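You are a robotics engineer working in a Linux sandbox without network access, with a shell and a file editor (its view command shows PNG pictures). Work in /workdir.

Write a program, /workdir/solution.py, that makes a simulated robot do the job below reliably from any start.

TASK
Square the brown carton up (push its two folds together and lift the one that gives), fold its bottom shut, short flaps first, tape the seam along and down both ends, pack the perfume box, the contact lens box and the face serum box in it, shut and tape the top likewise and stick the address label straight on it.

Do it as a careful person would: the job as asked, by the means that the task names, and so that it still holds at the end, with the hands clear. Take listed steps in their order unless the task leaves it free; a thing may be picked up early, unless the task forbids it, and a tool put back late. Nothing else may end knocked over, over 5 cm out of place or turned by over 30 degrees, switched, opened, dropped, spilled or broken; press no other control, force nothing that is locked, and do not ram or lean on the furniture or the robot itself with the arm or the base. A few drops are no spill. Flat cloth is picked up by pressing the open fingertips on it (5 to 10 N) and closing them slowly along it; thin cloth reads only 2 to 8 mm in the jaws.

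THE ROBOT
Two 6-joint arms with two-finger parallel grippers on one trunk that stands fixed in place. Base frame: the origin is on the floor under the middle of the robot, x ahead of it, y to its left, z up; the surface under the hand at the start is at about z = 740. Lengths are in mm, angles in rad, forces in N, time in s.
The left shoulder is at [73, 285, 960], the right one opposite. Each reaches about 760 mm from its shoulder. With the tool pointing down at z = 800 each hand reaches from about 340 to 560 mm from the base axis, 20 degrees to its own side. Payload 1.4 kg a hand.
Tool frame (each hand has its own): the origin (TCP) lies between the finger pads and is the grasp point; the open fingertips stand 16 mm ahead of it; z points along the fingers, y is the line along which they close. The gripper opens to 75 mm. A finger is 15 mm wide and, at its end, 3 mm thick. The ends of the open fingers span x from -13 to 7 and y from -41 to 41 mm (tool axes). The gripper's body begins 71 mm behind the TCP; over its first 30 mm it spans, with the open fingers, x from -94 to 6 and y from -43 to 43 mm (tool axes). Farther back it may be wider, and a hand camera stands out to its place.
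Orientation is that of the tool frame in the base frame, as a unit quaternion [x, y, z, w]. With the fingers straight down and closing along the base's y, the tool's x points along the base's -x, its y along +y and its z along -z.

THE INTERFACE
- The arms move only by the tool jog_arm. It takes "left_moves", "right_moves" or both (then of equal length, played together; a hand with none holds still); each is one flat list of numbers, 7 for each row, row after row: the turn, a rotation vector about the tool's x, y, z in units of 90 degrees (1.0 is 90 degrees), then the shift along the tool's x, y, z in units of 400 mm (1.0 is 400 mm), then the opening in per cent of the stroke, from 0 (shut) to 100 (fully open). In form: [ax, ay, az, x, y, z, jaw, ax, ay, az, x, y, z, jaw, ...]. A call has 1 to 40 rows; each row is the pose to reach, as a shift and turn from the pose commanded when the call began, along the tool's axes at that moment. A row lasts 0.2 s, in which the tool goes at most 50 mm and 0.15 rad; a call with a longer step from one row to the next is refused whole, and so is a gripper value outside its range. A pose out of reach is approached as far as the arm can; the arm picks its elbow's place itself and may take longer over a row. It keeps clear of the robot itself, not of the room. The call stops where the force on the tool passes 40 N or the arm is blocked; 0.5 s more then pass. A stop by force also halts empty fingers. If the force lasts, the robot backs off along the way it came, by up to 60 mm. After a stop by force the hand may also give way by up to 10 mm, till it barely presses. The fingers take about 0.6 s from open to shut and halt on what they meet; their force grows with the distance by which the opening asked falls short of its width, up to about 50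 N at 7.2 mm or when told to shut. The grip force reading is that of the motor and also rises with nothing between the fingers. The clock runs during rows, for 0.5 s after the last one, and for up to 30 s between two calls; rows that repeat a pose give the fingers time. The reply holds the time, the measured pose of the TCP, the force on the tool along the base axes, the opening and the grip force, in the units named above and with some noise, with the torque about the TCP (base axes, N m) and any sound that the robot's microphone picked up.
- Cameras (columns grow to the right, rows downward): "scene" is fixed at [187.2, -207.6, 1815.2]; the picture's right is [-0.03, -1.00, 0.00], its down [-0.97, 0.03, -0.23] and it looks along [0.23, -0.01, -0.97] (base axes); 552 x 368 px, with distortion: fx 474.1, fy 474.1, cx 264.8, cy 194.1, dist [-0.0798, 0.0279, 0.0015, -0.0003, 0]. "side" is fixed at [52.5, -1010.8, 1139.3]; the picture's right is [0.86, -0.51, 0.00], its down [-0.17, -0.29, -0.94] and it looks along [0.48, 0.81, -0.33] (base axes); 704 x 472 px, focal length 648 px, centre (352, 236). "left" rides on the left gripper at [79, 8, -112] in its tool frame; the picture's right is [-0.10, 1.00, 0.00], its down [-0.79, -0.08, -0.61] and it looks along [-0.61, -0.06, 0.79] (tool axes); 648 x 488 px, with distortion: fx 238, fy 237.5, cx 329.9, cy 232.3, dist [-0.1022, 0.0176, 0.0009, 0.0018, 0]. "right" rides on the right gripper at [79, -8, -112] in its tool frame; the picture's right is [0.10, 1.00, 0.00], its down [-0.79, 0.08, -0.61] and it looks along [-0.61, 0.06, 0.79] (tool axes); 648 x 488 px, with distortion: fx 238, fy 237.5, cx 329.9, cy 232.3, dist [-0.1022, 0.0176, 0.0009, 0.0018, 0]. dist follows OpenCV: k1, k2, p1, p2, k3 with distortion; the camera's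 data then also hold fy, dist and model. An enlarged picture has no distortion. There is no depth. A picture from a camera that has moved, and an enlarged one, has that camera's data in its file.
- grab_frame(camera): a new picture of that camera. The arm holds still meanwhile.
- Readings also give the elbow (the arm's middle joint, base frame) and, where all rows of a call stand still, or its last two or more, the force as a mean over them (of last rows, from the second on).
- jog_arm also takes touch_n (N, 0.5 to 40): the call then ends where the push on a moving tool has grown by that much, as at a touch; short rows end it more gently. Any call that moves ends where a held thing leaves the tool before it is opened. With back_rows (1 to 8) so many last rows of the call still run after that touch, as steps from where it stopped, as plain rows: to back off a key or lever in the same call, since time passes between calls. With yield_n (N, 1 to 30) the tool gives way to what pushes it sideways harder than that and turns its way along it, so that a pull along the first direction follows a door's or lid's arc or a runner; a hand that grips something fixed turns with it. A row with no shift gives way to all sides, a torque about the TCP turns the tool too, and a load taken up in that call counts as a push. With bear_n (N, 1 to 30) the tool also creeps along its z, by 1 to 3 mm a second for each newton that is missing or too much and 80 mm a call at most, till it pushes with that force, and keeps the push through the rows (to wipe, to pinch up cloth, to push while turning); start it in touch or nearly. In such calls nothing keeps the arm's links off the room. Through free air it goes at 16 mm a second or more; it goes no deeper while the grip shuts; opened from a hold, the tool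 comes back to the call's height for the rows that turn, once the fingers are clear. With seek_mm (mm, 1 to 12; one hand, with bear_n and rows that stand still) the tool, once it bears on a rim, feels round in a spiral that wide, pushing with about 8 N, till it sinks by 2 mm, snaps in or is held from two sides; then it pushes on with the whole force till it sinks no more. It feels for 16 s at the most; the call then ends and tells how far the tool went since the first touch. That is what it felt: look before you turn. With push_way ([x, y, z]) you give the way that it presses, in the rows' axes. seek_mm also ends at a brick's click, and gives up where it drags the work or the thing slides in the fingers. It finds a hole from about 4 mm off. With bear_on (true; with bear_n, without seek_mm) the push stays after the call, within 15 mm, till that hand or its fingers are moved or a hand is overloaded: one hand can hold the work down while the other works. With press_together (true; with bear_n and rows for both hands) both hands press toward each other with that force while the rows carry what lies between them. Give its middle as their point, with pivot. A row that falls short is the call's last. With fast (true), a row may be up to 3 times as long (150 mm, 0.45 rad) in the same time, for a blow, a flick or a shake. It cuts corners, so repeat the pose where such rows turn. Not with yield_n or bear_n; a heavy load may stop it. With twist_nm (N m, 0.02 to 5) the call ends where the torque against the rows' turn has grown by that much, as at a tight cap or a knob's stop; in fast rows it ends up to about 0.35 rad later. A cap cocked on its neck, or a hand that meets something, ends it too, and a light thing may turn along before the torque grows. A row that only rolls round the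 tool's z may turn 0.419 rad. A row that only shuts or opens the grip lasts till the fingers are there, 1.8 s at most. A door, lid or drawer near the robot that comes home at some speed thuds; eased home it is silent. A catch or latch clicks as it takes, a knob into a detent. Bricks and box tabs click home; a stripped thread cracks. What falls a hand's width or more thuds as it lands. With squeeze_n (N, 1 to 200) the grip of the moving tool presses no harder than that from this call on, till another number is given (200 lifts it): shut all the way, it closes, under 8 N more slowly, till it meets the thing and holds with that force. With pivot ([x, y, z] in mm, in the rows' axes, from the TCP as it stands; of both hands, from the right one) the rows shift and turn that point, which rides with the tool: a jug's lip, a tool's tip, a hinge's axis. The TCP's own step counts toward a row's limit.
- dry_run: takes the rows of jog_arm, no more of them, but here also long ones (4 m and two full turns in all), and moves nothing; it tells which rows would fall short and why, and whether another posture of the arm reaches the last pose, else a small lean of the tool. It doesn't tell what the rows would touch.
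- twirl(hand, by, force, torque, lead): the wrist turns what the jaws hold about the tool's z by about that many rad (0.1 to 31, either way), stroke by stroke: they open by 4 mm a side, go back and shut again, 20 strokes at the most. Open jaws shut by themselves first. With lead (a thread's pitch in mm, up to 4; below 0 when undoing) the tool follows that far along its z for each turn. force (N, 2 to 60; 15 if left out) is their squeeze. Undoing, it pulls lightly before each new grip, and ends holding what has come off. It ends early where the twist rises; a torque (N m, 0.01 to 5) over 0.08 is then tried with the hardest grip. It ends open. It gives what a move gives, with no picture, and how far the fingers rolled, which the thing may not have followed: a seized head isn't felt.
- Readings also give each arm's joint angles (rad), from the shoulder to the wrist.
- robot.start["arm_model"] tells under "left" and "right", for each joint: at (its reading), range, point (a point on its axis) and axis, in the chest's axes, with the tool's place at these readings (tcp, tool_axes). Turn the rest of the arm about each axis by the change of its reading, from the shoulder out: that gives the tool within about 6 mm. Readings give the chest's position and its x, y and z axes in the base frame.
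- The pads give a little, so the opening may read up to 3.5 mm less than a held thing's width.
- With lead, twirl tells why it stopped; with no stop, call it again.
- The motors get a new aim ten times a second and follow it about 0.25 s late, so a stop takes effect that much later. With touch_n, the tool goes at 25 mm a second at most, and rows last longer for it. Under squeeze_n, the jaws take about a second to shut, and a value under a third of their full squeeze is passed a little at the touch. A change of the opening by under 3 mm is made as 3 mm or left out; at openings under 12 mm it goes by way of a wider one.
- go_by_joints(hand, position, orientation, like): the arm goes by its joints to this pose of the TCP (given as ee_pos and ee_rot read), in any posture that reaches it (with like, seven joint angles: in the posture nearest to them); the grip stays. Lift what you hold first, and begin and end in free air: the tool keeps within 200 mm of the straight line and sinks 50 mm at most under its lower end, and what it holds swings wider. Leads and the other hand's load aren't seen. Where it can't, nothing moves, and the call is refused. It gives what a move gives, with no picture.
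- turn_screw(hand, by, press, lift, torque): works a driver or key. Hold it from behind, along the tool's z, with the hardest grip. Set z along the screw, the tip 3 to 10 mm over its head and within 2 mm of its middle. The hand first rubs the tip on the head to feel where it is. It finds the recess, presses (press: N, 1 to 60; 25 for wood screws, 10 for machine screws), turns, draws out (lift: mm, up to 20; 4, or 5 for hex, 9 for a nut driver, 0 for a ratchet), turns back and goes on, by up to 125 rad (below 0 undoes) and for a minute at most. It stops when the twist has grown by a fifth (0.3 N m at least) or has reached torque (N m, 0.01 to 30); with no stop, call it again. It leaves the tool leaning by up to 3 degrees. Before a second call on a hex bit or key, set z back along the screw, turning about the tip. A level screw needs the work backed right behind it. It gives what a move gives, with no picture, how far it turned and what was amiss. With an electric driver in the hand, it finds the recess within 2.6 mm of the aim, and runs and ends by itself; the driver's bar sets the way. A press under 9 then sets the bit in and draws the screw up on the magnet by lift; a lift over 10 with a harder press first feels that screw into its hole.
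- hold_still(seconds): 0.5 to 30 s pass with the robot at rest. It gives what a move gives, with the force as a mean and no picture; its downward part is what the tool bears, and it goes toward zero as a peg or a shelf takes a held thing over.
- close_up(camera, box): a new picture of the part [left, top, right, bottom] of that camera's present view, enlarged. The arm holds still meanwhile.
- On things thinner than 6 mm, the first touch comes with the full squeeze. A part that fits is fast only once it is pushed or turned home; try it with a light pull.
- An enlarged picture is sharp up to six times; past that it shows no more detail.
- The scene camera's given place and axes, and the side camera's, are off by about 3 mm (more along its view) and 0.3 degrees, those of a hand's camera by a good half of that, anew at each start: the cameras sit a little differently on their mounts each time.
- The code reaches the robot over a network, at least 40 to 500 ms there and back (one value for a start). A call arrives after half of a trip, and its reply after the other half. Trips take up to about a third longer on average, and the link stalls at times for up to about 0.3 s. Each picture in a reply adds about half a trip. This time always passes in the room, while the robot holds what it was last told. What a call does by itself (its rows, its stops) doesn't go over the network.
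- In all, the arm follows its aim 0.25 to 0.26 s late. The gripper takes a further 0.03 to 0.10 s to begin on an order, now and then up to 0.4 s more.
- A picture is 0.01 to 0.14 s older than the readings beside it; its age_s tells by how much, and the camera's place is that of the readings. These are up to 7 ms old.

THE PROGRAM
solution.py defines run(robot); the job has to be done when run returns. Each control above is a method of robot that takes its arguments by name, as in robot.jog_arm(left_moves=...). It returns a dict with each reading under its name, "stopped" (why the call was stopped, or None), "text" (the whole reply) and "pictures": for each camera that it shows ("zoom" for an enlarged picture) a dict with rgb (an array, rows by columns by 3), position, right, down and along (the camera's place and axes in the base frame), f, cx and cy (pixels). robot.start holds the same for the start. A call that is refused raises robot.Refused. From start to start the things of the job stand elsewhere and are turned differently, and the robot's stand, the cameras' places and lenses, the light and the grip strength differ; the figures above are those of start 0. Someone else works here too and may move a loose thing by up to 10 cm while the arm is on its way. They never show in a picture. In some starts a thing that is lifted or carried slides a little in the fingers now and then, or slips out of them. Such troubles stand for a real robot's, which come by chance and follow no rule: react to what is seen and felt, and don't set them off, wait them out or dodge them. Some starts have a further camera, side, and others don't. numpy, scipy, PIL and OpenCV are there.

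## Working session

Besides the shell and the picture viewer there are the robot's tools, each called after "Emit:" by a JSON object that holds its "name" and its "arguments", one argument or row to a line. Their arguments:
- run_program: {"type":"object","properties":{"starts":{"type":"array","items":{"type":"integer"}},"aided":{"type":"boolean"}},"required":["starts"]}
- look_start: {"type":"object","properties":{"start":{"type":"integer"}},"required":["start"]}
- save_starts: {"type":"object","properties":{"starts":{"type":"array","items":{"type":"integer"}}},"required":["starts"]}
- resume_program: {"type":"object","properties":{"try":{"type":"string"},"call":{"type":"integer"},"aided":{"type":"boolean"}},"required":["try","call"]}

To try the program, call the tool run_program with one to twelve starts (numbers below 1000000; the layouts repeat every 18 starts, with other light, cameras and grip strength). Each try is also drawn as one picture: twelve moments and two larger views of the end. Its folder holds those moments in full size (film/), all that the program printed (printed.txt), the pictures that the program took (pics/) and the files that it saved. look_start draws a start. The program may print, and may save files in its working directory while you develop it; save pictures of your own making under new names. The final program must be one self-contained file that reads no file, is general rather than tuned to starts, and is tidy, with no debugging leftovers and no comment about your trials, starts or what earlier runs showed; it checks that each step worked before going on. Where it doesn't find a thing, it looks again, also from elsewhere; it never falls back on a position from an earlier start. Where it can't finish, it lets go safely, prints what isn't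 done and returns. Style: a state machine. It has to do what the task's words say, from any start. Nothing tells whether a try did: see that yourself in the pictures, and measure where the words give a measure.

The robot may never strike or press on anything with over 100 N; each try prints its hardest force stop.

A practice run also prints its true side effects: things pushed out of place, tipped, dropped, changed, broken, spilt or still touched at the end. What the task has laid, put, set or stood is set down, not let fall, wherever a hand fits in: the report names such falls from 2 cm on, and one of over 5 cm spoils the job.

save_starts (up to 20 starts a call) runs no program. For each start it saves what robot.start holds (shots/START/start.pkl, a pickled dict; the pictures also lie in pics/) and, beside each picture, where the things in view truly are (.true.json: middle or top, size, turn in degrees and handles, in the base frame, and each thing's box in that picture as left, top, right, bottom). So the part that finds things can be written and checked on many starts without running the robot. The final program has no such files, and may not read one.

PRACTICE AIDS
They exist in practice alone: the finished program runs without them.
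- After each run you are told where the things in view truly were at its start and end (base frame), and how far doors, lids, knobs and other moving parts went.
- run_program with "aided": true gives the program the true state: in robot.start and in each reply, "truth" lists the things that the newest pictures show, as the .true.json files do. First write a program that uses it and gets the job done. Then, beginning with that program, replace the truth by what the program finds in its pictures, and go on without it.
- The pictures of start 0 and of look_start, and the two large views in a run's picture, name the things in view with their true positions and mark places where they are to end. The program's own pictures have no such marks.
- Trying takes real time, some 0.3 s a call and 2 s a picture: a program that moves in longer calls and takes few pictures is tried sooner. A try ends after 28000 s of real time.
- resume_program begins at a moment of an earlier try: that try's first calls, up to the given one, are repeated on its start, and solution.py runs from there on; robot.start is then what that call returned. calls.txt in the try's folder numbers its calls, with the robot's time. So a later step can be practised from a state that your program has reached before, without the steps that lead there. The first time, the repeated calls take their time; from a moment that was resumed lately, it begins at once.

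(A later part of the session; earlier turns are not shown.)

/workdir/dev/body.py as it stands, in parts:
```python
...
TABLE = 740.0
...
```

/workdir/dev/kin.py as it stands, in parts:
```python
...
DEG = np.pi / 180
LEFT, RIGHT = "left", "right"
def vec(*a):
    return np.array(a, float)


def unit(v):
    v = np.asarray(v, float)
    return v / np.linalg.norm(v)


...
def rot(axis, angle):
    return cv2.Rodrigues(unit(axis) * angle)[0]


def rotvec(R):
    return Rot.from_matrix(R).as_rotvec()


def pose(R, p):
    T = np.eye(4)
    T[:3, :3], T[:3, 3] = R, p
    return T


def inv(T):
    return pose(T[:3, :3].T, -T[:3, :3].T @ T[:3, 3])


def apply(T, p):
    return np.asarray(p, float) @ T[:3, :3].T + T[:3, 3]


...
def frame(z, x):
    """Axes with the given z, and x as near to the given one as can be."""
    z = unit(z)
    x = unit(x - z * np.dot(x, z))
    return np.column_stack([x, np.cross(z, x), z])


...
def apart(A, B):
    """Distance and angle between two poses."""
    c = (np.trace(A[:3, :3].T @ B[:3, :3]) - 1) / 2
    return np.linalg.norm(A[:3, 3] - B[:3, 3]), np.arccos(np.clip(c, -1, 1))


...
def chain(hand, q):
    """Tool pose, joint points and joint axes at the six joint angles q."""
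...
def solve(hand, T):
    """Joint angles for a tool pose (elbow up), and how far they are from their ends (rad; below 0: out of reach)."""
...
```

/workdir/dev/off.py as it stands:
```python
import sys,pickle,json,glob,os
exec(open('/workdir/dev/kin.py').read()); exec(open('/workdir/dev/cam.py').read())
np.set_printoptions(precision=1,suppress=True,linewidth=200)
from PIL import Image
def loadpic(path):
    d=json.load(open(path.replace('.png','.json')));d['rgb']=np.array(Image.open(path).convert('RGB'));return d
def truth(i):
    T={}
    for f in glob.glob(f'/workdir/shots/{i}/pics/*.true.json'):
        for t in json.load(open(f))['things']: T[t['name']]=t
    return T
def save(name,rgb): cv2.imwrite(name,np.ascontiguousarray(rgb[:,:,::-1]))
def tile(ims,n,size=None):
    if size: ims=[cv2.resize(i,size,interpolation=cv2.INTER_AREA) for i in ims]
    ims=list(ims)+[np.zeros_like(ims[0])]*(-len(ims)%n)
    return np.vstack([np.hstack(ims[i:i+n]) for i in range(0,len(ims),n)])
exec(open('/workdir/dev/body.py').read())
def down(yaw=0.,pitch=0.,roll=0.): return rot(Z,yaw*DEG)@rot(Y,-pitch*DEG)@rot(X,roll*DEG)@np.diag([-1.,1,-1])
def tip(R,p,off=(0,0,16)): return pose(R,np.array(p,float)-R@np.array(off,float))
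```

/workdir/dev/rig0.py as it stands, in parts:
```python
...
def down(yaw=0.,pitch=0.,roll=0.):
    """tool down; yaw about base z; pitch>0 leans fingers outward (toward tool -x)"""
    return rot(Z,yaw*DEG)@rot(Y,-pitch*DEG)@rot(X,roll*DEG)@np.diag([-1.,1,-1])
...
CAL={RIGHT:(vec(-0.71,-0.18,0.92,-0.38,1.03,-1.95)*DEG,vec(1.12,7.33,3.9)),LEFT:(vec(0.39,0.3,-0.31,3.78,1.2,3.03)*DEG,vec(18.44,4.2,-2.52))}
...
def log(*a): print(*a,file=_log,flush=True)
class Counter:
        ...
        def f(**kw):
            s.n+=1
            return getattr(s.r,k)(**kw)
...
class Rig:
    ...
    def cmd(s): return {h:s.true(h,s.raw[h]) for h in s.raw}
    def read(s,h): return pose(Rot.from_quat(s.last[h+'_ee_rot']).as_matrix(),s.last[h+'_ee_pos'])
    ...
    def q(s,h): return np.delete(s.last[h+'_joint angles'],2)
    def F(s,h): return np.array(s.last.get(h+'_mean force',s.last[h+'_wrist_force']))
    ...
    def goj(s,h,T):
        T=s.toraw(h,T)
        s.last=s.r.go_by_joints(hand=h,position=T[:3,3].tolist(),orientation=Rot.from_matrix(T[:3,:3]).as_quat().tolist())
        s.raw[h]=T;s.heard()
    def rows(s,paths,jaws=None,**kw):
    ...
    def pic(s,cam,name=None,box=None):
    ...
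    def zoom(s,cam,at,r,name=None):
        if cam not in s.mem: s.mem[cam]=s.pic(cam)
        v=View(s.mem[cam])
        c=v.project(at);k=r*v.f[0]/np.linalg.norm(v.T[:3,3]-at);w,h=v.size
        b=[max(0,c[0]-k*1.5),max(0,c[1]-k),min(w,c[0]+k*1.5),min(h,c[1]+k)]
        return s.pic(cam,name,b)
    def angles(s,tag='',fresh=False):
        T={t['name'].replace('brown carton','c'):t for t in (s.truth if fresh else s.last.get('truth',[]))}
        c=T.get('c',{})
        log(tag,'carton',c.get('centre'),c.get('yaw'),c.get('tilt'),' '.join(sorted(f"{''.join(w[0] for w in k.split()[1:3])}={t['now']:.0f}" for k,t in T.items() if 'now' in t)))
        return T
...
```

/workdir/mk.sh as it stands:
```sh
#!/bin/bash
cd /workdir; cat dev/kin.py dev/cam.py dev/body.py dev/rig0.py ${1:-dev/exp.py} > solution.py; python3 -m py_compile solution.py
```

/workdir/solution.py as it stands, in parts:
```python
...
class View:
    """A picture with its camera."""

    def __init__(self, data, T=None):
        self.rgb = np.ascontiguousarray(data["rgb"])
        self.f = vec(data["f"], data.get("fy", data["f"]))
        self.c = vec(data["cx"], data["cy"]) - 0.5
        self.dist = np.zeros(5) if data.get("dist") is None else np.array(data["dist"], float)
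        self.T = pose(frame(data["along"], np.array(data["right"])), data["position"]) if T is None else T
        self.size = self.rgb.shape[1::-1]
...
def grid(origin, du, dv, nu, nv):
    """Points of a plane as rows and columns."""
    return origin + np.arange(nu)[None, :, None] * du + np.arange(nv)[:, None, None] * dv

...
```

```bash
cd /workdir && cat > dev/cam.py <<'EOF'

# ---------------------------------------------------------------- pictures

# Colours as (log red/green, log green/blue) against the table's white, and how far they may stray.
BROWN, PINK, BLUE, GREEN = (0.21, 0.31, 0.15), (0.31, -0.12, 0.17), (-0.55, -0.37, 0.3), (-0.26, 0.15, 0.15)
RED, AMBER = (0.95, 0.05, 0.4), (0.45, 0.9, 0.35)


class View:
    """A picture with its camera."""

    def __init__(self, data, T=None, white=None):
        self.rgb = np.ascontiguousarray(data["rgb"])
        self.f = vec(data["f"], data.get("fy", data["f"]))
        self.c = vec(data["cx"], data["cy"]) - 0.5
        self.dist = np.zeros(5) if data.get("dist") is None else np.array(data["dist"], float)
        self.T = pose(frame(data["along"], np.array(data["right"])), data["position"]) if T is None else T
        self.size = self.rgb.shape[1::-1]
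        self.white = self.table_white() if white is None else white
        self.level = cv2.GaussianBlur(self.rgb.astype(np.float32), (0, 0), 0.8) / self.white.astype(np.float32)
        logs = np.log(self.level + 0.02)
        self.chroma = logs[..., :2] - logs[..., 1:]
        self.grey = self.level.mean(2)

    def table_white(self):
        """The colour of the table top: the commonest bright, nearly grey one."""
        px = self.project(grid(vec(200, -750, TABLE), 8 * X, 8 * Y, 70, 150).reshape(-1, 3))
        px = px[self.inside(px)].round().astype(int)
        rgb = cv2.blur(self.rgb, (3, 3)).astype(float) + 1
        c = rgb[px[:, 1], px[:, 0]] if len(px) > 500 else rgb[::4, ::4].reshape(-1, 3)
        c = c[c[:, 1] > 0.7 * np.percentile(c[:, 1], 90)]
        chroma = np.log(c[:, :2] / c[:, 1:])
        grey = (np.abs(chroma - (0.02, 0.1)) < (0.13, 0.19)).all(1)
        return np.median(c[grey] if grey.sum() > 30 else c, 0)

    def mask(self, colour):
        return (np.linalg.norm(self.chroma - np.float32(colour[:2]), axis=2) < colour[2]) & (self.grey > 0.12)

    def project(self, points, T=None):
        T = self.T if T is None else T
        p = (np.asarray(points, float) - T[:3, 3]) @ T[:3, :3]
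        depth = np.maximum(p[..., 2], 1.0)
        x, y = np.clip(p[..., 0] / depth, -4, 4), np.clip(p[..., 1] / depth, -4, 4)
        k1, k2, p1, p2, k3 = self.dist
        r2 = x * x + y * y
        k = 1 + r2 * (k1 + r2 * (k2 + r2 * k3))
        u = x * k + 2 * p1 * x * y + p2 * (r2 + 2 * x * x)
        v = y * k + p1 * (r2 + 2 * y * y) + 2 * p2 * x * y
        return np.stack([u, v], -1) * self.f + self.c

    def rays(self, pixels):
        K = np.array([[self.f[0], 0, self.c[0]], [0, self.f[1], self.c[1]], [0, 0, 1]])
        px = np.asarray(pixels, float).reshape(-1, 1, 2)
        xy = cv2.undistortPointsIter(px, K, self.dist, None, None, (cv2.TERM_CRITERIA_COUNT, 30, 0))[:, 0]
        return np.column_stack([xy, np.ones(len(xy))]) @ self.T[:3, :3].T

    def on_level(self, pixels, z):
        d = self.rays(pixels)
        return self.T[:3, 3] + d * ((z - self.T[2, 3]) / d[:, 2])[:, None]

    def inside(self, px, margin=0):
        return np.all((px >= margin) & (px <= np.array(self.size) - 1 - margin), -1)

    def at(self, image, px):
        px = px.astype(np.float32)
        return cv2.remap(image, px[..., 0], px[..., 1], cv2.INTER_LINEAR)

    def sample(self, image, points):
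        return self.at(image, self.project(points))

    def tint(self, colour):
        """How much of a colour each pixel has; grey and black give none."""
        way = vec(colour[0], colour[1]) / (colour[0] ** 2 + colour[1] ** 2)
        return ((self.chroma @ way) * self.grey).astype(np.float32)


def grid(origin, du, dv, nu, nv):
    """Points of a plane as rows and columns."""
    return origin + np.arange(nu)[None, :, None] * du + np.arange(nv)[:, None, None] * dv


class Plan:
    """The table seen from above at some height, made from one picture."""

    def __init__(self, view, z, step=2.0, low=(120, -850), high=(800, 520)):
        self.view, self.step, self.origin = view, step, vec(low[0], low[1], z)
        points = grid(self.origin, step * X, step * Y, int((high[0] - low[0]) / step), int((high[1] - low[1]) / step))
        self.px = view.project(points)
        self.seen = view.inside(self.px, 1)

    def of(self, image):
        return self.view.at(image.astype(np.float32), self.px)

    def patches(self, mask, least, close=5):
        """The points of each patch of at least so many square mm, the largest first."""
        m = (self.of(mask) > 0.5).astype(np.uint8)
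        m = cv2.morphologyEx(m, cv2.MORPH_OPEN, np.ones((2, 2), np.uint8), anchor=(0, 0))
        m = cv2.morphologyEx(m, cv2.MORPH_CLOSE, np.ones((close, close), np.uint8))
        _, labels, stats, _ = cv2.connectedComponentsWithStats(m)
        order = [i for i in np.argsort(-stats[:, 4]) if i and stats[i, 4] * self.step ** 2 >= least]
        return [np.argwhere(labels == i)[:, ::-1] * self.step + self.origin[:2] for i in order]


def rectangle(points):
    """Middle, direction of the long side, length and width of the least rectangle round some points."""
    middle, (a, b), angle = cv2.minAreaRect(points.astype(np.float32))
    return vec(*middle), angle * DEG + (np.pi / 2 if b > a else 0), max(a, b), min(a, b)


def edge_points(corners, step=5.0):
    """Points along a line of corners, with the line's direction at each."""
    points, along = [], []
    for a, b in zip(corners[:-1], corners[1:]):
        a, b = np.array(a, float), np.array(b, float)
        n = max(1, int(np.linalg.norm(b - a) / step))
        points.append(a + ((np.arange(n) + 0.5) / n)[:, None] * (b - a))
        along.append(np.tile(unit(b - a), (n, 1)))
    return np.vstack(points), np.vstack(along)


def find_edges(view, T, image, points, along, outward, reach, least):
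    """Where the image falls off most, across each edge point and within reach (pixels) of it."""
    px = view.project(points, T)
    tangent = view.project(points + along, T) - px
    tangent /= np.linalg.norm(tangent, axis=1)[:, None] + 1e-9
    normal = tangent[:, ::-1] * (1, -1)
    normal *= np.sign(((view.project(points + outward, T) - px) * normal).sum(1))[:, None]
    steps = np.arange(-reach - 1.5, reach + 1.51, 0.25)
    across = px[:, None] + steps[None, :, None] * normal[:, None]
    line = view.at(image, across)
    fall = line[:, :-12] - line[:, 12:]
    fall[~(view.inside(across[:, :-12], 1) & view.inside(across[:, 12:], 1))] = 0
    best = (fall * (1 - 0.3 * np.abs(steps[6:-6]) / reach)).argmax(1)
    found = px + normal * steps[best + 6][:, None]
    return found, normal, fall[np.arange(len(best)), best] > least


def own_hand(view, gap):
    """The pixels of a hand's picture that its own fingers and body cover."""
    mask = np.zeros(view.size[::-1], np.uint8)
    for sign in (1, -1):
        finger = np.array([(7, -1, 18), (7, 5, 18), (-11, -1, 18), (-11, 5, 18), (7, -1, -62), (7, 30, -62),
                           (-60, -1, -40), (-60, 20, -62)], float)
        finger[:, 1] = sign * (finger[:, 1] + gap / 2)
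        cv2.fillConvexPoly(mask, cv2.convexHull(view.project(finger, view.mount).astype(np.int32)), 1)
    palm = np.array([(x, y, z) for x in (8, -95) for y in (-66, 66) for z in (-56, -86)] + [(-15, 30, -200), (-15, -30, -200)])
    cv2.fillConvexPoly(mask, cv2.convexHull(view.project(palm, view.mount).astype(np.int32)), 1)
    return cv2.dilate(mask, np.ones((7, 7), np.uint8)) > 0


def nudged(T, x):
    return T @ pose(cv2.Rodrigues(np.asarray(x[:3], float))[0], x[3:6])
EOF
cat > dev/flat.py <<'EOF'

# ---------------------------------------------------------------- the flat carton

# The carton's frame: origin on the table under the middle of the wall that lies undermost, x along
# that wall to the right, y toward the top flaps, z up.
FLAT_OUTLINE = [
    [(-102, -52), (-102, -123.5), (42, -123.5)], [(48, -127.3), (253.5, -127.3), (253.5, -53)],
    [(256.5, -50), (256.5, 50)], [(253.5, 53), (253.5, 127.3), (48, 127.3)],
    [(42, 123.5), (-102, 123.5), (-102, 52)], [(-106, 45), (-106, -45)]]


def flat_edges():
    lines = [[(u, v, min(12.5, 10.8 + 0.035 * u) if u < 45 else 12.5) for u, v in line] for line in FLAT_OUTLINE]
    points, along = (np.vstack(a) for a in zip(*map(edge_points, lines)))
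    return points, along, np.cross(along, Z)


def fit_edges(view, edges, C, image, place, size, reaches, least=0.2):
    """Fits a thing's edges to a picture. place(x) gives the camera's pose in the thing's frame.

    Returns x, the share of the edge points that were found where they belong, and the fit's normal matrix.
    """
    points, along, outward = edges
    x = np.zeros(len(size))
    for reach in reaches:
        found, normal, ok = find_edges(view, place(x), image, points, along, outward, reach, least)
        if view.hidden is not None:
            ok &= view.at(view.hidden.astype(np.uint8), found[None])[0] == 0
        if ok.sum() < 12:
            return x, 0.0, None

        def misses(y):
            return ((view.project(points[ok], place(y)) - found[ok]) * normal[ok]).sum(1)

        fit = least_squares(misses, x, loss="cauchy", f_scale=max(0.5, reach / 6), x_scale=size, max_nfev=15)
        x = fit.x
    return x, (np.abs(fit.fun) < 1.2).sum() / len(points), fit.jac.T @ fit.jac


def slid(C, x):
    """C moved over the table by x, y and turned about its own origin."""
    return pose(rot(Z, x[2]) @ C[:3, :3], C[:3, 3] + vec(x[0], x[1], 0))


def guess_flat(view):
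    for points in Plan(view, TABLE + 10).patches(view.mask(BROWN), 45000, 9):
        middle, yaw, length, width = rectangle(points)
        if abs(length - 362) < 30 and abs(width - 254) < 30:
            R = rot(Z, yaw if np.sin(yaw) < 0 else yaw + np.pi)
            return pose(R, np.r_[middle, TABLE] - 75 * R[:, 0])
    return None


def fit_flat(view, C):
    """The flat carton's pose from a picture whose camera is known."""
    x, share, _ = fit_edges(view, flat_edges(), C, view.tint(BROWN), lambda x: inv(slid(C, x)) @ view.T,
                            (1, 1, 0.005), (14, 7, 4))
    return slid(C, x), share


def fit_camera(view, C, reaches=(32, 20, 10, 5, 3)):
    """A camera's pose from its picture of the flat carton."""
    start = inv(C) @ view.T
    x, share, normal = fit_edges(view, flat_edges(), C, view.tint(BROWN), lambda x: nudged(start, x),
                                 (0.005,) * 3 + (1,) * 3, reaches)
    return nudged(view.T, x), share, normal
EOF
sed -i 's/^        self.grey = self.level.mean(2)/&\n        self.hidden = self.mount = None/' dev/cam.py
sed -i 's#dev/body.py dev/rig0.py#dev/body.py dev/flat.py dev/rig0.py#' mk.sh
echo "exec(open('/workdir/dev/flat.py').read())" >> dev/off.py
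cat > dev/exp.py <<'EOF'
def run(robot):
    for h in CAL: CAL[h]=(np.zeros(6),np.zeros(3))
    g=Rig(robot)
    def jmove(h,T):
        q0=solve(h,g.cmd[h])[0];q1=solve(h,T)[0]
        n=2
        while True:
            P=[chain(h,q0+(q1-q0)*i/n)[0] for i in range(n+1)]
            d=np.array([apart(a,b) for a,b in zip(P[:-1],P[1:])]).max(0)
            if d[0]<45 and d[1]<0.14: break
            n+=1
        g.rows({h:P[1:]});return q1-q0
    park={LEFT:pose(down(40),(260,520,1000)),RIGHT:pose(down(-40),(260,-520,1000))}
    for h in park: jmove(h,park[h])
    v=View(g.pic('scene','s'));C=guess_flat(v);log(C)
    v=View(g.zoom('scene',apply(C,(75,0,10)),190,'z'),white=v.white);C,sh=fit_flat(v,C);log(C,sh)
    g.angles('',True)
    rng=np.random.default_rng(1);data=[];mid=apply(C,(75,0,10))
    for h in (LEFT,RIGHT):
        k=0
        while k<26:
            R=down(rng.uniform(-90,90),rng.uniform(-40,10),rng.uniform(-50,50))
            al=R@unit(vec(-.61,0,.79)+0.45*vec(.79,0,.61));cam=mid+rng.normal(0,25,3)*[1,1,0]-al*rng.uniform(260,360)
            T=pose(R,cam-R@vec(79,0,-112));q,m=solve(h,T)
            if m<0.15 or T[2,3]<900 or T[0,3]>520 or T[0,3]<220 or al[2]>-.6: continue
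            dq=jmove(h,T);k+=1
            data.append(dict(hand=h,cmd=T,meas=g.read(h),q=g.q(h),dq=dq,pic=g.pic(h),F=g.F(h)))
        jmove(h,park[h])
    pickle.dump((C,data),open('data.pkl','wb'))
EOF
./mk.sh; cat > /tmp/t.py <<'EOF'
exec(open('/workdir/dev/off.py').read())
for i in (2,3,7,11,15):
    s=pickle.load(open(f'/workdir/shots/{i}/start.pkl','rb'));v=View(s['pictures']['scene']);C=guess_flat(v)
    print(i,v.white,end=' ')
    if C is not None: C,sh=fit_flat(v,C);print(C[:3,3],np.arctan2(C[1,0],C[0,0])/DEG,sh,truth(i)['brown carton'],end='')
    print()
EOF
python3 /tmp/t.py | cut -c1-200
```

```text
2 [139. 136. 118.] 
3 [176. 166. 136.] [486.7 -93.7 740. ] -63.005618452445795 0.9181034482758621 {'name': 'brown carton', 'centre': [489.0, -87.0, 742.0], 'size': [210.0, 101.0, 4.0], 'yaw': -63.0, 'tilt': 0, 'foot_top_
7 [147. 139. 119.] [407.7 -62.4 740. ] -90.21238492768106 1.0 {'name': 'brown carton', 'centre': [400.0, -65.0, 742.0], 'size': [210.0, 101.0, 4.0], 'yaw': -90.0, 'tilt': 0, 'foot_top_z': [740.0, 743.
11 [149. 147. 130.] [ 440.7 -176.9  740. ] -85.87507127890804 1.0 {'name': 'brown carton', 'centre': [440.0, -175.0, 742.0], 'size': [210.0, 101.0, 4.0], 'yaw': -86.0, 'tilt': 0, 'foot_top_z': [740.0,
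15 [142. 139. 120.] [ 389.  -132.6  740. ] -83.21600346445648 0.8232758620689655 {'name': 'brown carton', 'centre': [387.0, -120.0, 742.0], 'size': [210.0, 101.0, 4.0], 'yaw': -83.0, 'tilt': 0, 'foot_
```

Emit:
{"name": "run_program", "arguments": {
  "starts": [11]
}}

```text
start 11: the program ran to its end; ended at 131 s after 111 calls; force stops 0; side effects: none; picture: runs/009_start11/film.png
truly, at the start (base frame, mm): brown carton middle [440.0, -175.0, 742.0], turned -86.0 degrees; perfume box middle [399.0, 2.0, 758.0], turned -91.0 degrees; brown carton inside top [396.0, -178.0, 818.0], turned -86.0 degrees; contact lens box middle [464.0, 203.0, 753.0], turned -175.0 degrees; face serum box middle [294.0, 295.0, 757.0], turned 16.0 degrees; address label middle [498.0, 100.0, 815.0], turned -90.0 degrees; brown carton left bottom flap middle [354.0, -151.0, 748.0], turned to 0.0 degrees (shut 90.0, open 0.0); brown carton front bottom flap middle [352.0, -181.0, 742.0], turned to 0.0 degrees (shut 90.0, open 0.0); brown carton left wall middle [438.0, -145.0, 748.0], turned to 2.0 degrees (shut 90.0, open 0.0); brown carton back bottom flap middle [363.0, -331.0, 751.0], turned to 0.0 degrees (shut 90.0, open 0.0); brown carton right bottom flap middle [369.0, -360.0, 744.0], turned to -0.0 degrees (shut 90.0, open 0.0); brown carton back wall middle [451.0, -324.0, 751.0], turned to 178.0 degrees (shut 90.0, open 0.0); brown carton left top flap middle [523.0, -138.0, 748.0], turned to 0.0 degrees (shut 90.0, open 0.0); brown carton front top flap middle [529.0, -168.0, 742.0], turned to 0.0 degrees (shut 90.0, open 0.0); brown carton right wall middle [454.0, -354.0, 744.0], turned to 2.0 degrees (shut 90.0, open 0.0); brown carton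 back top flap middle [540.0, -318.0, 751.0], turned to 0.0 degrees (shut 90.0, open 0.0)
truly, at the end (base frame, mm): brown carton middle [440.0, -175.0, 742.0], turned -86.0 degrees; perfume box middle [399.0, 2.0, 758.0], turned -91.0 degrees; brown carton inside top [396.0, -178.0, 818.0], turned -86.0 degrees; contact lens box middle [464.0, 203.0, 753.0], turned -175.0 degrees; face serum box middle [294.0, 295.0, 757.0], turned 16.0 degrees; address label middle [498.0, 100.0, 815.0], turned -90.0 degrees; red tape gun middle [424.0, -526.0, 769.0], turned 10.0 degrees; brown carton right bottom flap middle [369.0, -360.0, 744.0], turned to -0.0 degrees (shut 90.0, open 0.0); brown carton back bottom flap middle [363.0, -331.0, 751.0], turned to 0.0 degrees (shut 90.0, open 0.0); brown carton right wall middle [454.0, -354.0, 744.0], turned to 2.0 degrees (shut 90.0, open 0.0); brown carton back wall middle [451.0, -324.0, 751.0], turned to 178.0 degrees (shut 90.0, open 0.0); brown carton right top flap middle [538.0, -348.0, 744.0], turned to -0.0 degrees (shut 90.0, open 0.0); brown carton back top flap middle [540.0, -318.0, 751.0], turned to 0.0 degrees (shut 90.0, open 0.0); brown carton front bottom flap middle [352.0, -181.0, 742.0], turned to 0.0 degrees (shut 90.0, open 0.0); brown carton left bottom flap middle [354.0, -151.0, 748.0], turned to 0.0 degrees (shut 90.0, open 0.0)
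truly, parts that move: brown carton left bottom flap turns from 90 (shut) to 0 (open) degrees: 0 at the start, 0 to 0 on the way, 0 at the end; brown carton front bottom flap turns from 90 (shut) to 0 (open) degrees: 0 at the start, 0 to 0 on the way, 0 at the end; brown carton left wall turns from 90 (shut) to 0 (open) degrees: 2 at the start, 2 to 2 on the way, 2 at the end; brown carton back bottom flap turns from 90 (shut) to 0 (open) degrees: 0 at the start, 0 to 0 on the way, 0 at the end; brown carton right bottom flap turns from 90 (shut) to 0 (open) degrees: -0 at the start, -0 to -0 on the way, -0 at the end; brown carton back wall turns from 90 (shut) to 0 (open) degrees: 178 at the start, 178 to 178 on the way, 178 at the end; brown carton left top flap turns from 90 (shut) to 0 (open) degrees: 0 at the start, 0 to 0 on the way, 0 at the end; brown carton front top flap turns from 90 (shut) to 0 (open) degrees: 0 at the start, 0 to 0 on the way, 0 at the end
```

```bash
cd /workdir && cat > /tmp/fit3.py <<'EOF'
exec(open('/workdir/dev/off.py').read())
np.set_printoptions(precision=2)
C,d=pickle.load(open('/workdir/runs/009_start11/data.pkl','rb'))
C=pose(rot(Z,-86*DEG),(440,-175,740))
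out=[]
for x in d:
    v=View(x['pic']);M=x['meas'];v.mount=inv(M)@v.T;v.hidden=own_hand(v,75)
    T,sh,N=fit_camera(v,C)
    if sh>0.45: out.append((x['hand'],x['q'],M,T@inv(v.mount),x['dq'],x['F'],sh))
print(len(out),v.mount)
pickle.dump(out,open('/tmp/out.pkl','wb'))
EOF
python3 /tmp/fit3.py; cat > /tmp/fit2.py <<'EOF'
exec(open('/workdir/dev/off.py').read())
np.set_printoptions(precision=2)
out=pickle.load(open('/tmp/out.pkl','rb'))
def tau(h,q):
    T,P,A=chain(h,q)
    com=[(P[1]+P[2])/2,(P[2]+P[3])/2,P[4],P[4]+T[:3,2]*60];m=[1.4,1.0,.8,.7];first=[1,2,3,5]
    return np.array([sum(A[j]@np.cross(c-P[j],[0,0,-9.8*mm])/1000 for c,mm,f in zip(com,m,first) if f>=j) for j in range(6)])
names='off sag tcp base dir gsign sin cos'.split()
for h in (RIGHT,LEFT):
  D=[o+(tau(h,o[1]),) for o in out if o[0]==h]
  for name in ('off','off base','off base sag','off base dir','off base gsign','off dir gsign sag','off base dir gsign sag','off base dir gsign sag tcp','off dir gsign sag tcp'):
    mask=[names.index(n) for n in name.split()]
    def res(y):
        x=np.zeros((8,6));x[mask]=y.reshape(-1,6);r=[]
        for _,q,M,Mt,dq,F,sh,t in D:
            T=chain(h,q+DEG*(x[0]+x[1]*t+x[4]*np.sign(dq)+x[5]*np.tanh(t/0.05)))[0]@pose(cv2.Rodrigues(x[2,3:]*DEG*0.1)[0],x[2,:3]);T[:3,3]+=x[3,:3]
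            r.append(np.r_[T[:3,3]-Mt[:3,3],rotvec(T[:3,:3]@Mt[:3,:3].T)/DEG*5])
        return np.r_[np.ravel(r),y*0.15]
    r=least_squares(res,np.zeros(6*len(mask)),loss='soft_l1')
    R=r.fun[:-6*len(mask)].reshape(-1,6)
    print(h[0],name,'mad',1.48*np.median(abs(R),0)/[1,1,1,5,5,5])
    if name in('off base','off base dir gsign sag','off dir gsign sag tcp'): print('    ',*r.x.reshape(-1,6))
EOF
python3 /tmp/fit2.py
```

```text
52 [[   0.1    -0.79   -0.61   78.12]
 [   1.      0.08    0.06   -7.67]
 [   0.     -0.61    0.79 -112.09]
 [   0.      0.      0.      1.  ]]
r off mad [3.14 5.02 2.71 0.55 0.67 0.38]
r off base mad [2.9  3.12 2.18 0.35 0.4  0.47]
     [-1.12  0.13  0.98  2.    0.92  0.78] [11.41 12.27  7.54  0.    0.    0.  ]
r off base sag mad [1.78 2.48 1.84 0.38 0.41 0.51]
r off base dir mad [1.79 3.21 2.46 0.33 0.5  0.24]
r off base gsign mad [2.71 2.82 2.6  0.36 0.37 0.5 ]
r off dir gsign sag mad [1.87 4.62 1.13 0.46 0.51 0.37]
r off base dir gsign sag mad [1.81 2.39 2.27 0.37 0.49 0.24]
     [-1.17 -0.62 -1.44  3.29  0.89  0.71] [12.27 12.75  1.45  0.   -0.   -0.  ] [-0.02 -0.21 -0.11 -0.08  0.03 -0.19] [-0.   -0.62 -1.44  0.13  0.15 -0.  ] [0.   0.13 0.58 0.76 0.85 0.  ]
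r off base dir gsign sag tcp mad [1.81 1.86 1.17 0.39 0.5  0.23]
r off dir gsign sag tcp mad [1.5  3.18 1.79 0.5  0.54 0.23]
     [ 0.24  1.02 -5.52  5.66  1.1   2.08] [-0.04  0.    0.17 -0.1  -0.07 -0.15] [-0.    1.02 -5.52  0.28  0.08 -0.  ] [ 0.   -0.02  1.26 -0.31  0.59 -0.  ] [ 4.26  1.87  7.38 -1.44  0.63  0.06]
l off mad [1.96 1.72 1.99 0.26 0.28 0.38]
l off base mad [2.25 1.71 1.79 0.23 0.28 0.38]
     [ 0.24  0.11 -0.5   1.21  0.12 -2.63] [ 5.74  2.91 -5.9   0.    0.    0.  ]
l off base sag mad [2.01 1.7  1.94 0.29 0.25 0.34]
l off base dir mad [1.59 1.71 1.43 0.28 0.3  0.39]
l off base gsign mad [2.24 1.73 1.79 0.26 0.28 0.34]
l off dir gsign sag mad [1.93 1.41 1.5  0.23 0.3  0.37]
l off base dir gsign sag mad [1.61 1.59 1.36 0.23 0.31 0.39]
     [ 0.42  0.6  -1.11  0.44  0.27 -2.4 ] [ 4.8   6.47 -3.25  0.   -0.    0.  ] [-0.14 -0.11 -0.02 -0.01 -0.07 -0.14] [ 0.    0.6  -1.11  0.44 -0.02  0.  ] [ 0.   -0.02  0.16  0.3  -0.35  0.  ]
l off base dir gsign sag tcp mad [1.9  0.97 1.53 0.16 0.27 0.36]
l off dir gsign sag tcp mad [2.24 0.87 1.6  0.22 0.32 0.42]
     [-0.27  0.01 -0.77  0.22  0.06 -2.96] [-0.08 -0.09 -0.03 -0.01 -0.04 -0.12] [-0.    0.01 -0.77  0.22 -0.07 -0.  ] [-0.   -0.01  0.36  0.18  1.27  0.  ] [-3.06 -0.71  4.05 -0.7   2.85  0.32]
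```

```bash
cd /workdir && ls -la . dev runs && cat mk.sh v.py
```

```text
.:
total 68
drwxr-xr-x  8 agent agent  4096 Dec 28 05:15 .
drwxr-xr-x 22 root  root   4096 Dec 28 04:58 ..
drwxr-xr-x  2 agent agent  4096 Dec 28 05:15 __pycache__
drwxr-xr-x  2 agent agent  4096 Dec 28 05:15 dev
-rwxr-xr-x  1 agent agent   153 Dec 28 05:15 mk.sh
drwxr-xr-x  2 agent agent  4096 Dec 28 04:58 pics
drwxr-xr-x 10 agent agent  4096 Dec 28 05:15 runs
drwxr-xr-x 20 agent agent  4096 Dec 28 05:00 shots
-rw-r--r--  1 agent agent 23561 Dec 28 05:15 solution.py
drwxr-xr-x  3 agent agent  4096 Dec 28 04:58 start0
-rwxr-xr-x  1 agent agent   807 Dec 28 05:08 v.py

dev:
total 44
drwxr-xr-x 2 agent agent 4096 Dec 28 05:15 .
drwxr-xr-x 8 agent agent 4096 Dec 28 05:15 ..
-rw-r--r-- 1 agent agent 2161 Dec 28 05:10 body.py
-rw-r--r-- 1 agent agent 7521 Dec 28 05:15 cam.py
-rw-r--r-- 1 agent agent 1381 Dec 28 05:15 exp.py
-rw-r--r-- 1 agent agent 2897 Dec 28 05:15 flat.py
-rw-r--r-- 1 agent agent 3959 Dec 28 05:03 kin.py
-rw-r--r-- 1 agent agent 1079 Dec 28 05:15 off.py
-rw-r--r-- 1 agent agent 5642 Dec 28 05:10 rig0.py

runs:
total 40
drwxr-xr-x 10 agent agent 4096 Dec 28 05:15 .
drwxr-xr-x  8 agent agent 4096 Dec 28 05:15 ..
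drwxr-xr-x  4 agent agent 4096 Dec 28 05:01 002_start3
drwxr-xr-x  4 agent agent 4096 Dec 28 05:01 003_start2
drwxr-xr-x  4 agent agent 4096 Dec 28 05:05 004_start7
drwxr-xr-x  4 agent agent 4096 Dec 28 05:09 005_start7
drwxr-xr-x  4 agent agent 4096 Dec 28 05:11 006_start7
drwxr-xr-x  4 agent agent 4096 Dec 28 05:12 007_start7
drwxr-xr-x  4 agent agent 4096 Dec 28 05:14 008_start7
drwxr-xr-x  4 agent agent 4096 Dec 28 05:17 009_start11
#!/bin/bash
cd /workdir; cat dev/kin.py dev/cam.py dev/body.py dev/flat.py dev/rig0.py ${1:-dev/exp.py} > solution.py; python3 -m py_compile solution.py
#!/usr/bin/env python3
# v.py [run] [cols] [width] [pattern]: montage of saved v*.png of a run + log
import sys,glob,cv2,numpy as np
runs=sorted(glob.glob('/workdir/runs/*'))
r=runs[-1] if len(sys.argv)<2 or sys.argv[1]=='-' else glob.glob(f'/workdir/runs/{sys.argv[1]}_*')[0]
n=int(sys.argv[2]) if len(sys.argv)>2 else 3
w=int(sys.argv[3]) if len(sys.argv)>3 else 480
fs=sorted(glob.glob(r+'/v'+(sys.argv[4] if len(sys.argv)>4 else '')+'*.png'))
if fs:
    ims=[cv2.resize(cv2.imread(f),(w,w*2//3),interpolation=cv2.INTER_AREA) for f in fs]
    ims=[(255*(i/255.)**0.75).astype(np.uint8) for i in ims]
    ims+=[np.zeros_like(ims[0])]*(-len(ims)%n)
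    cv2.imwrite('/tmp/a.png',np.vstack([np.hstack(ims[i:i+n]) for i in range(0,len(ims),n)]))
if len(sys.argv)<=4: print(r);print(open(r+'/log.txt').read())
```

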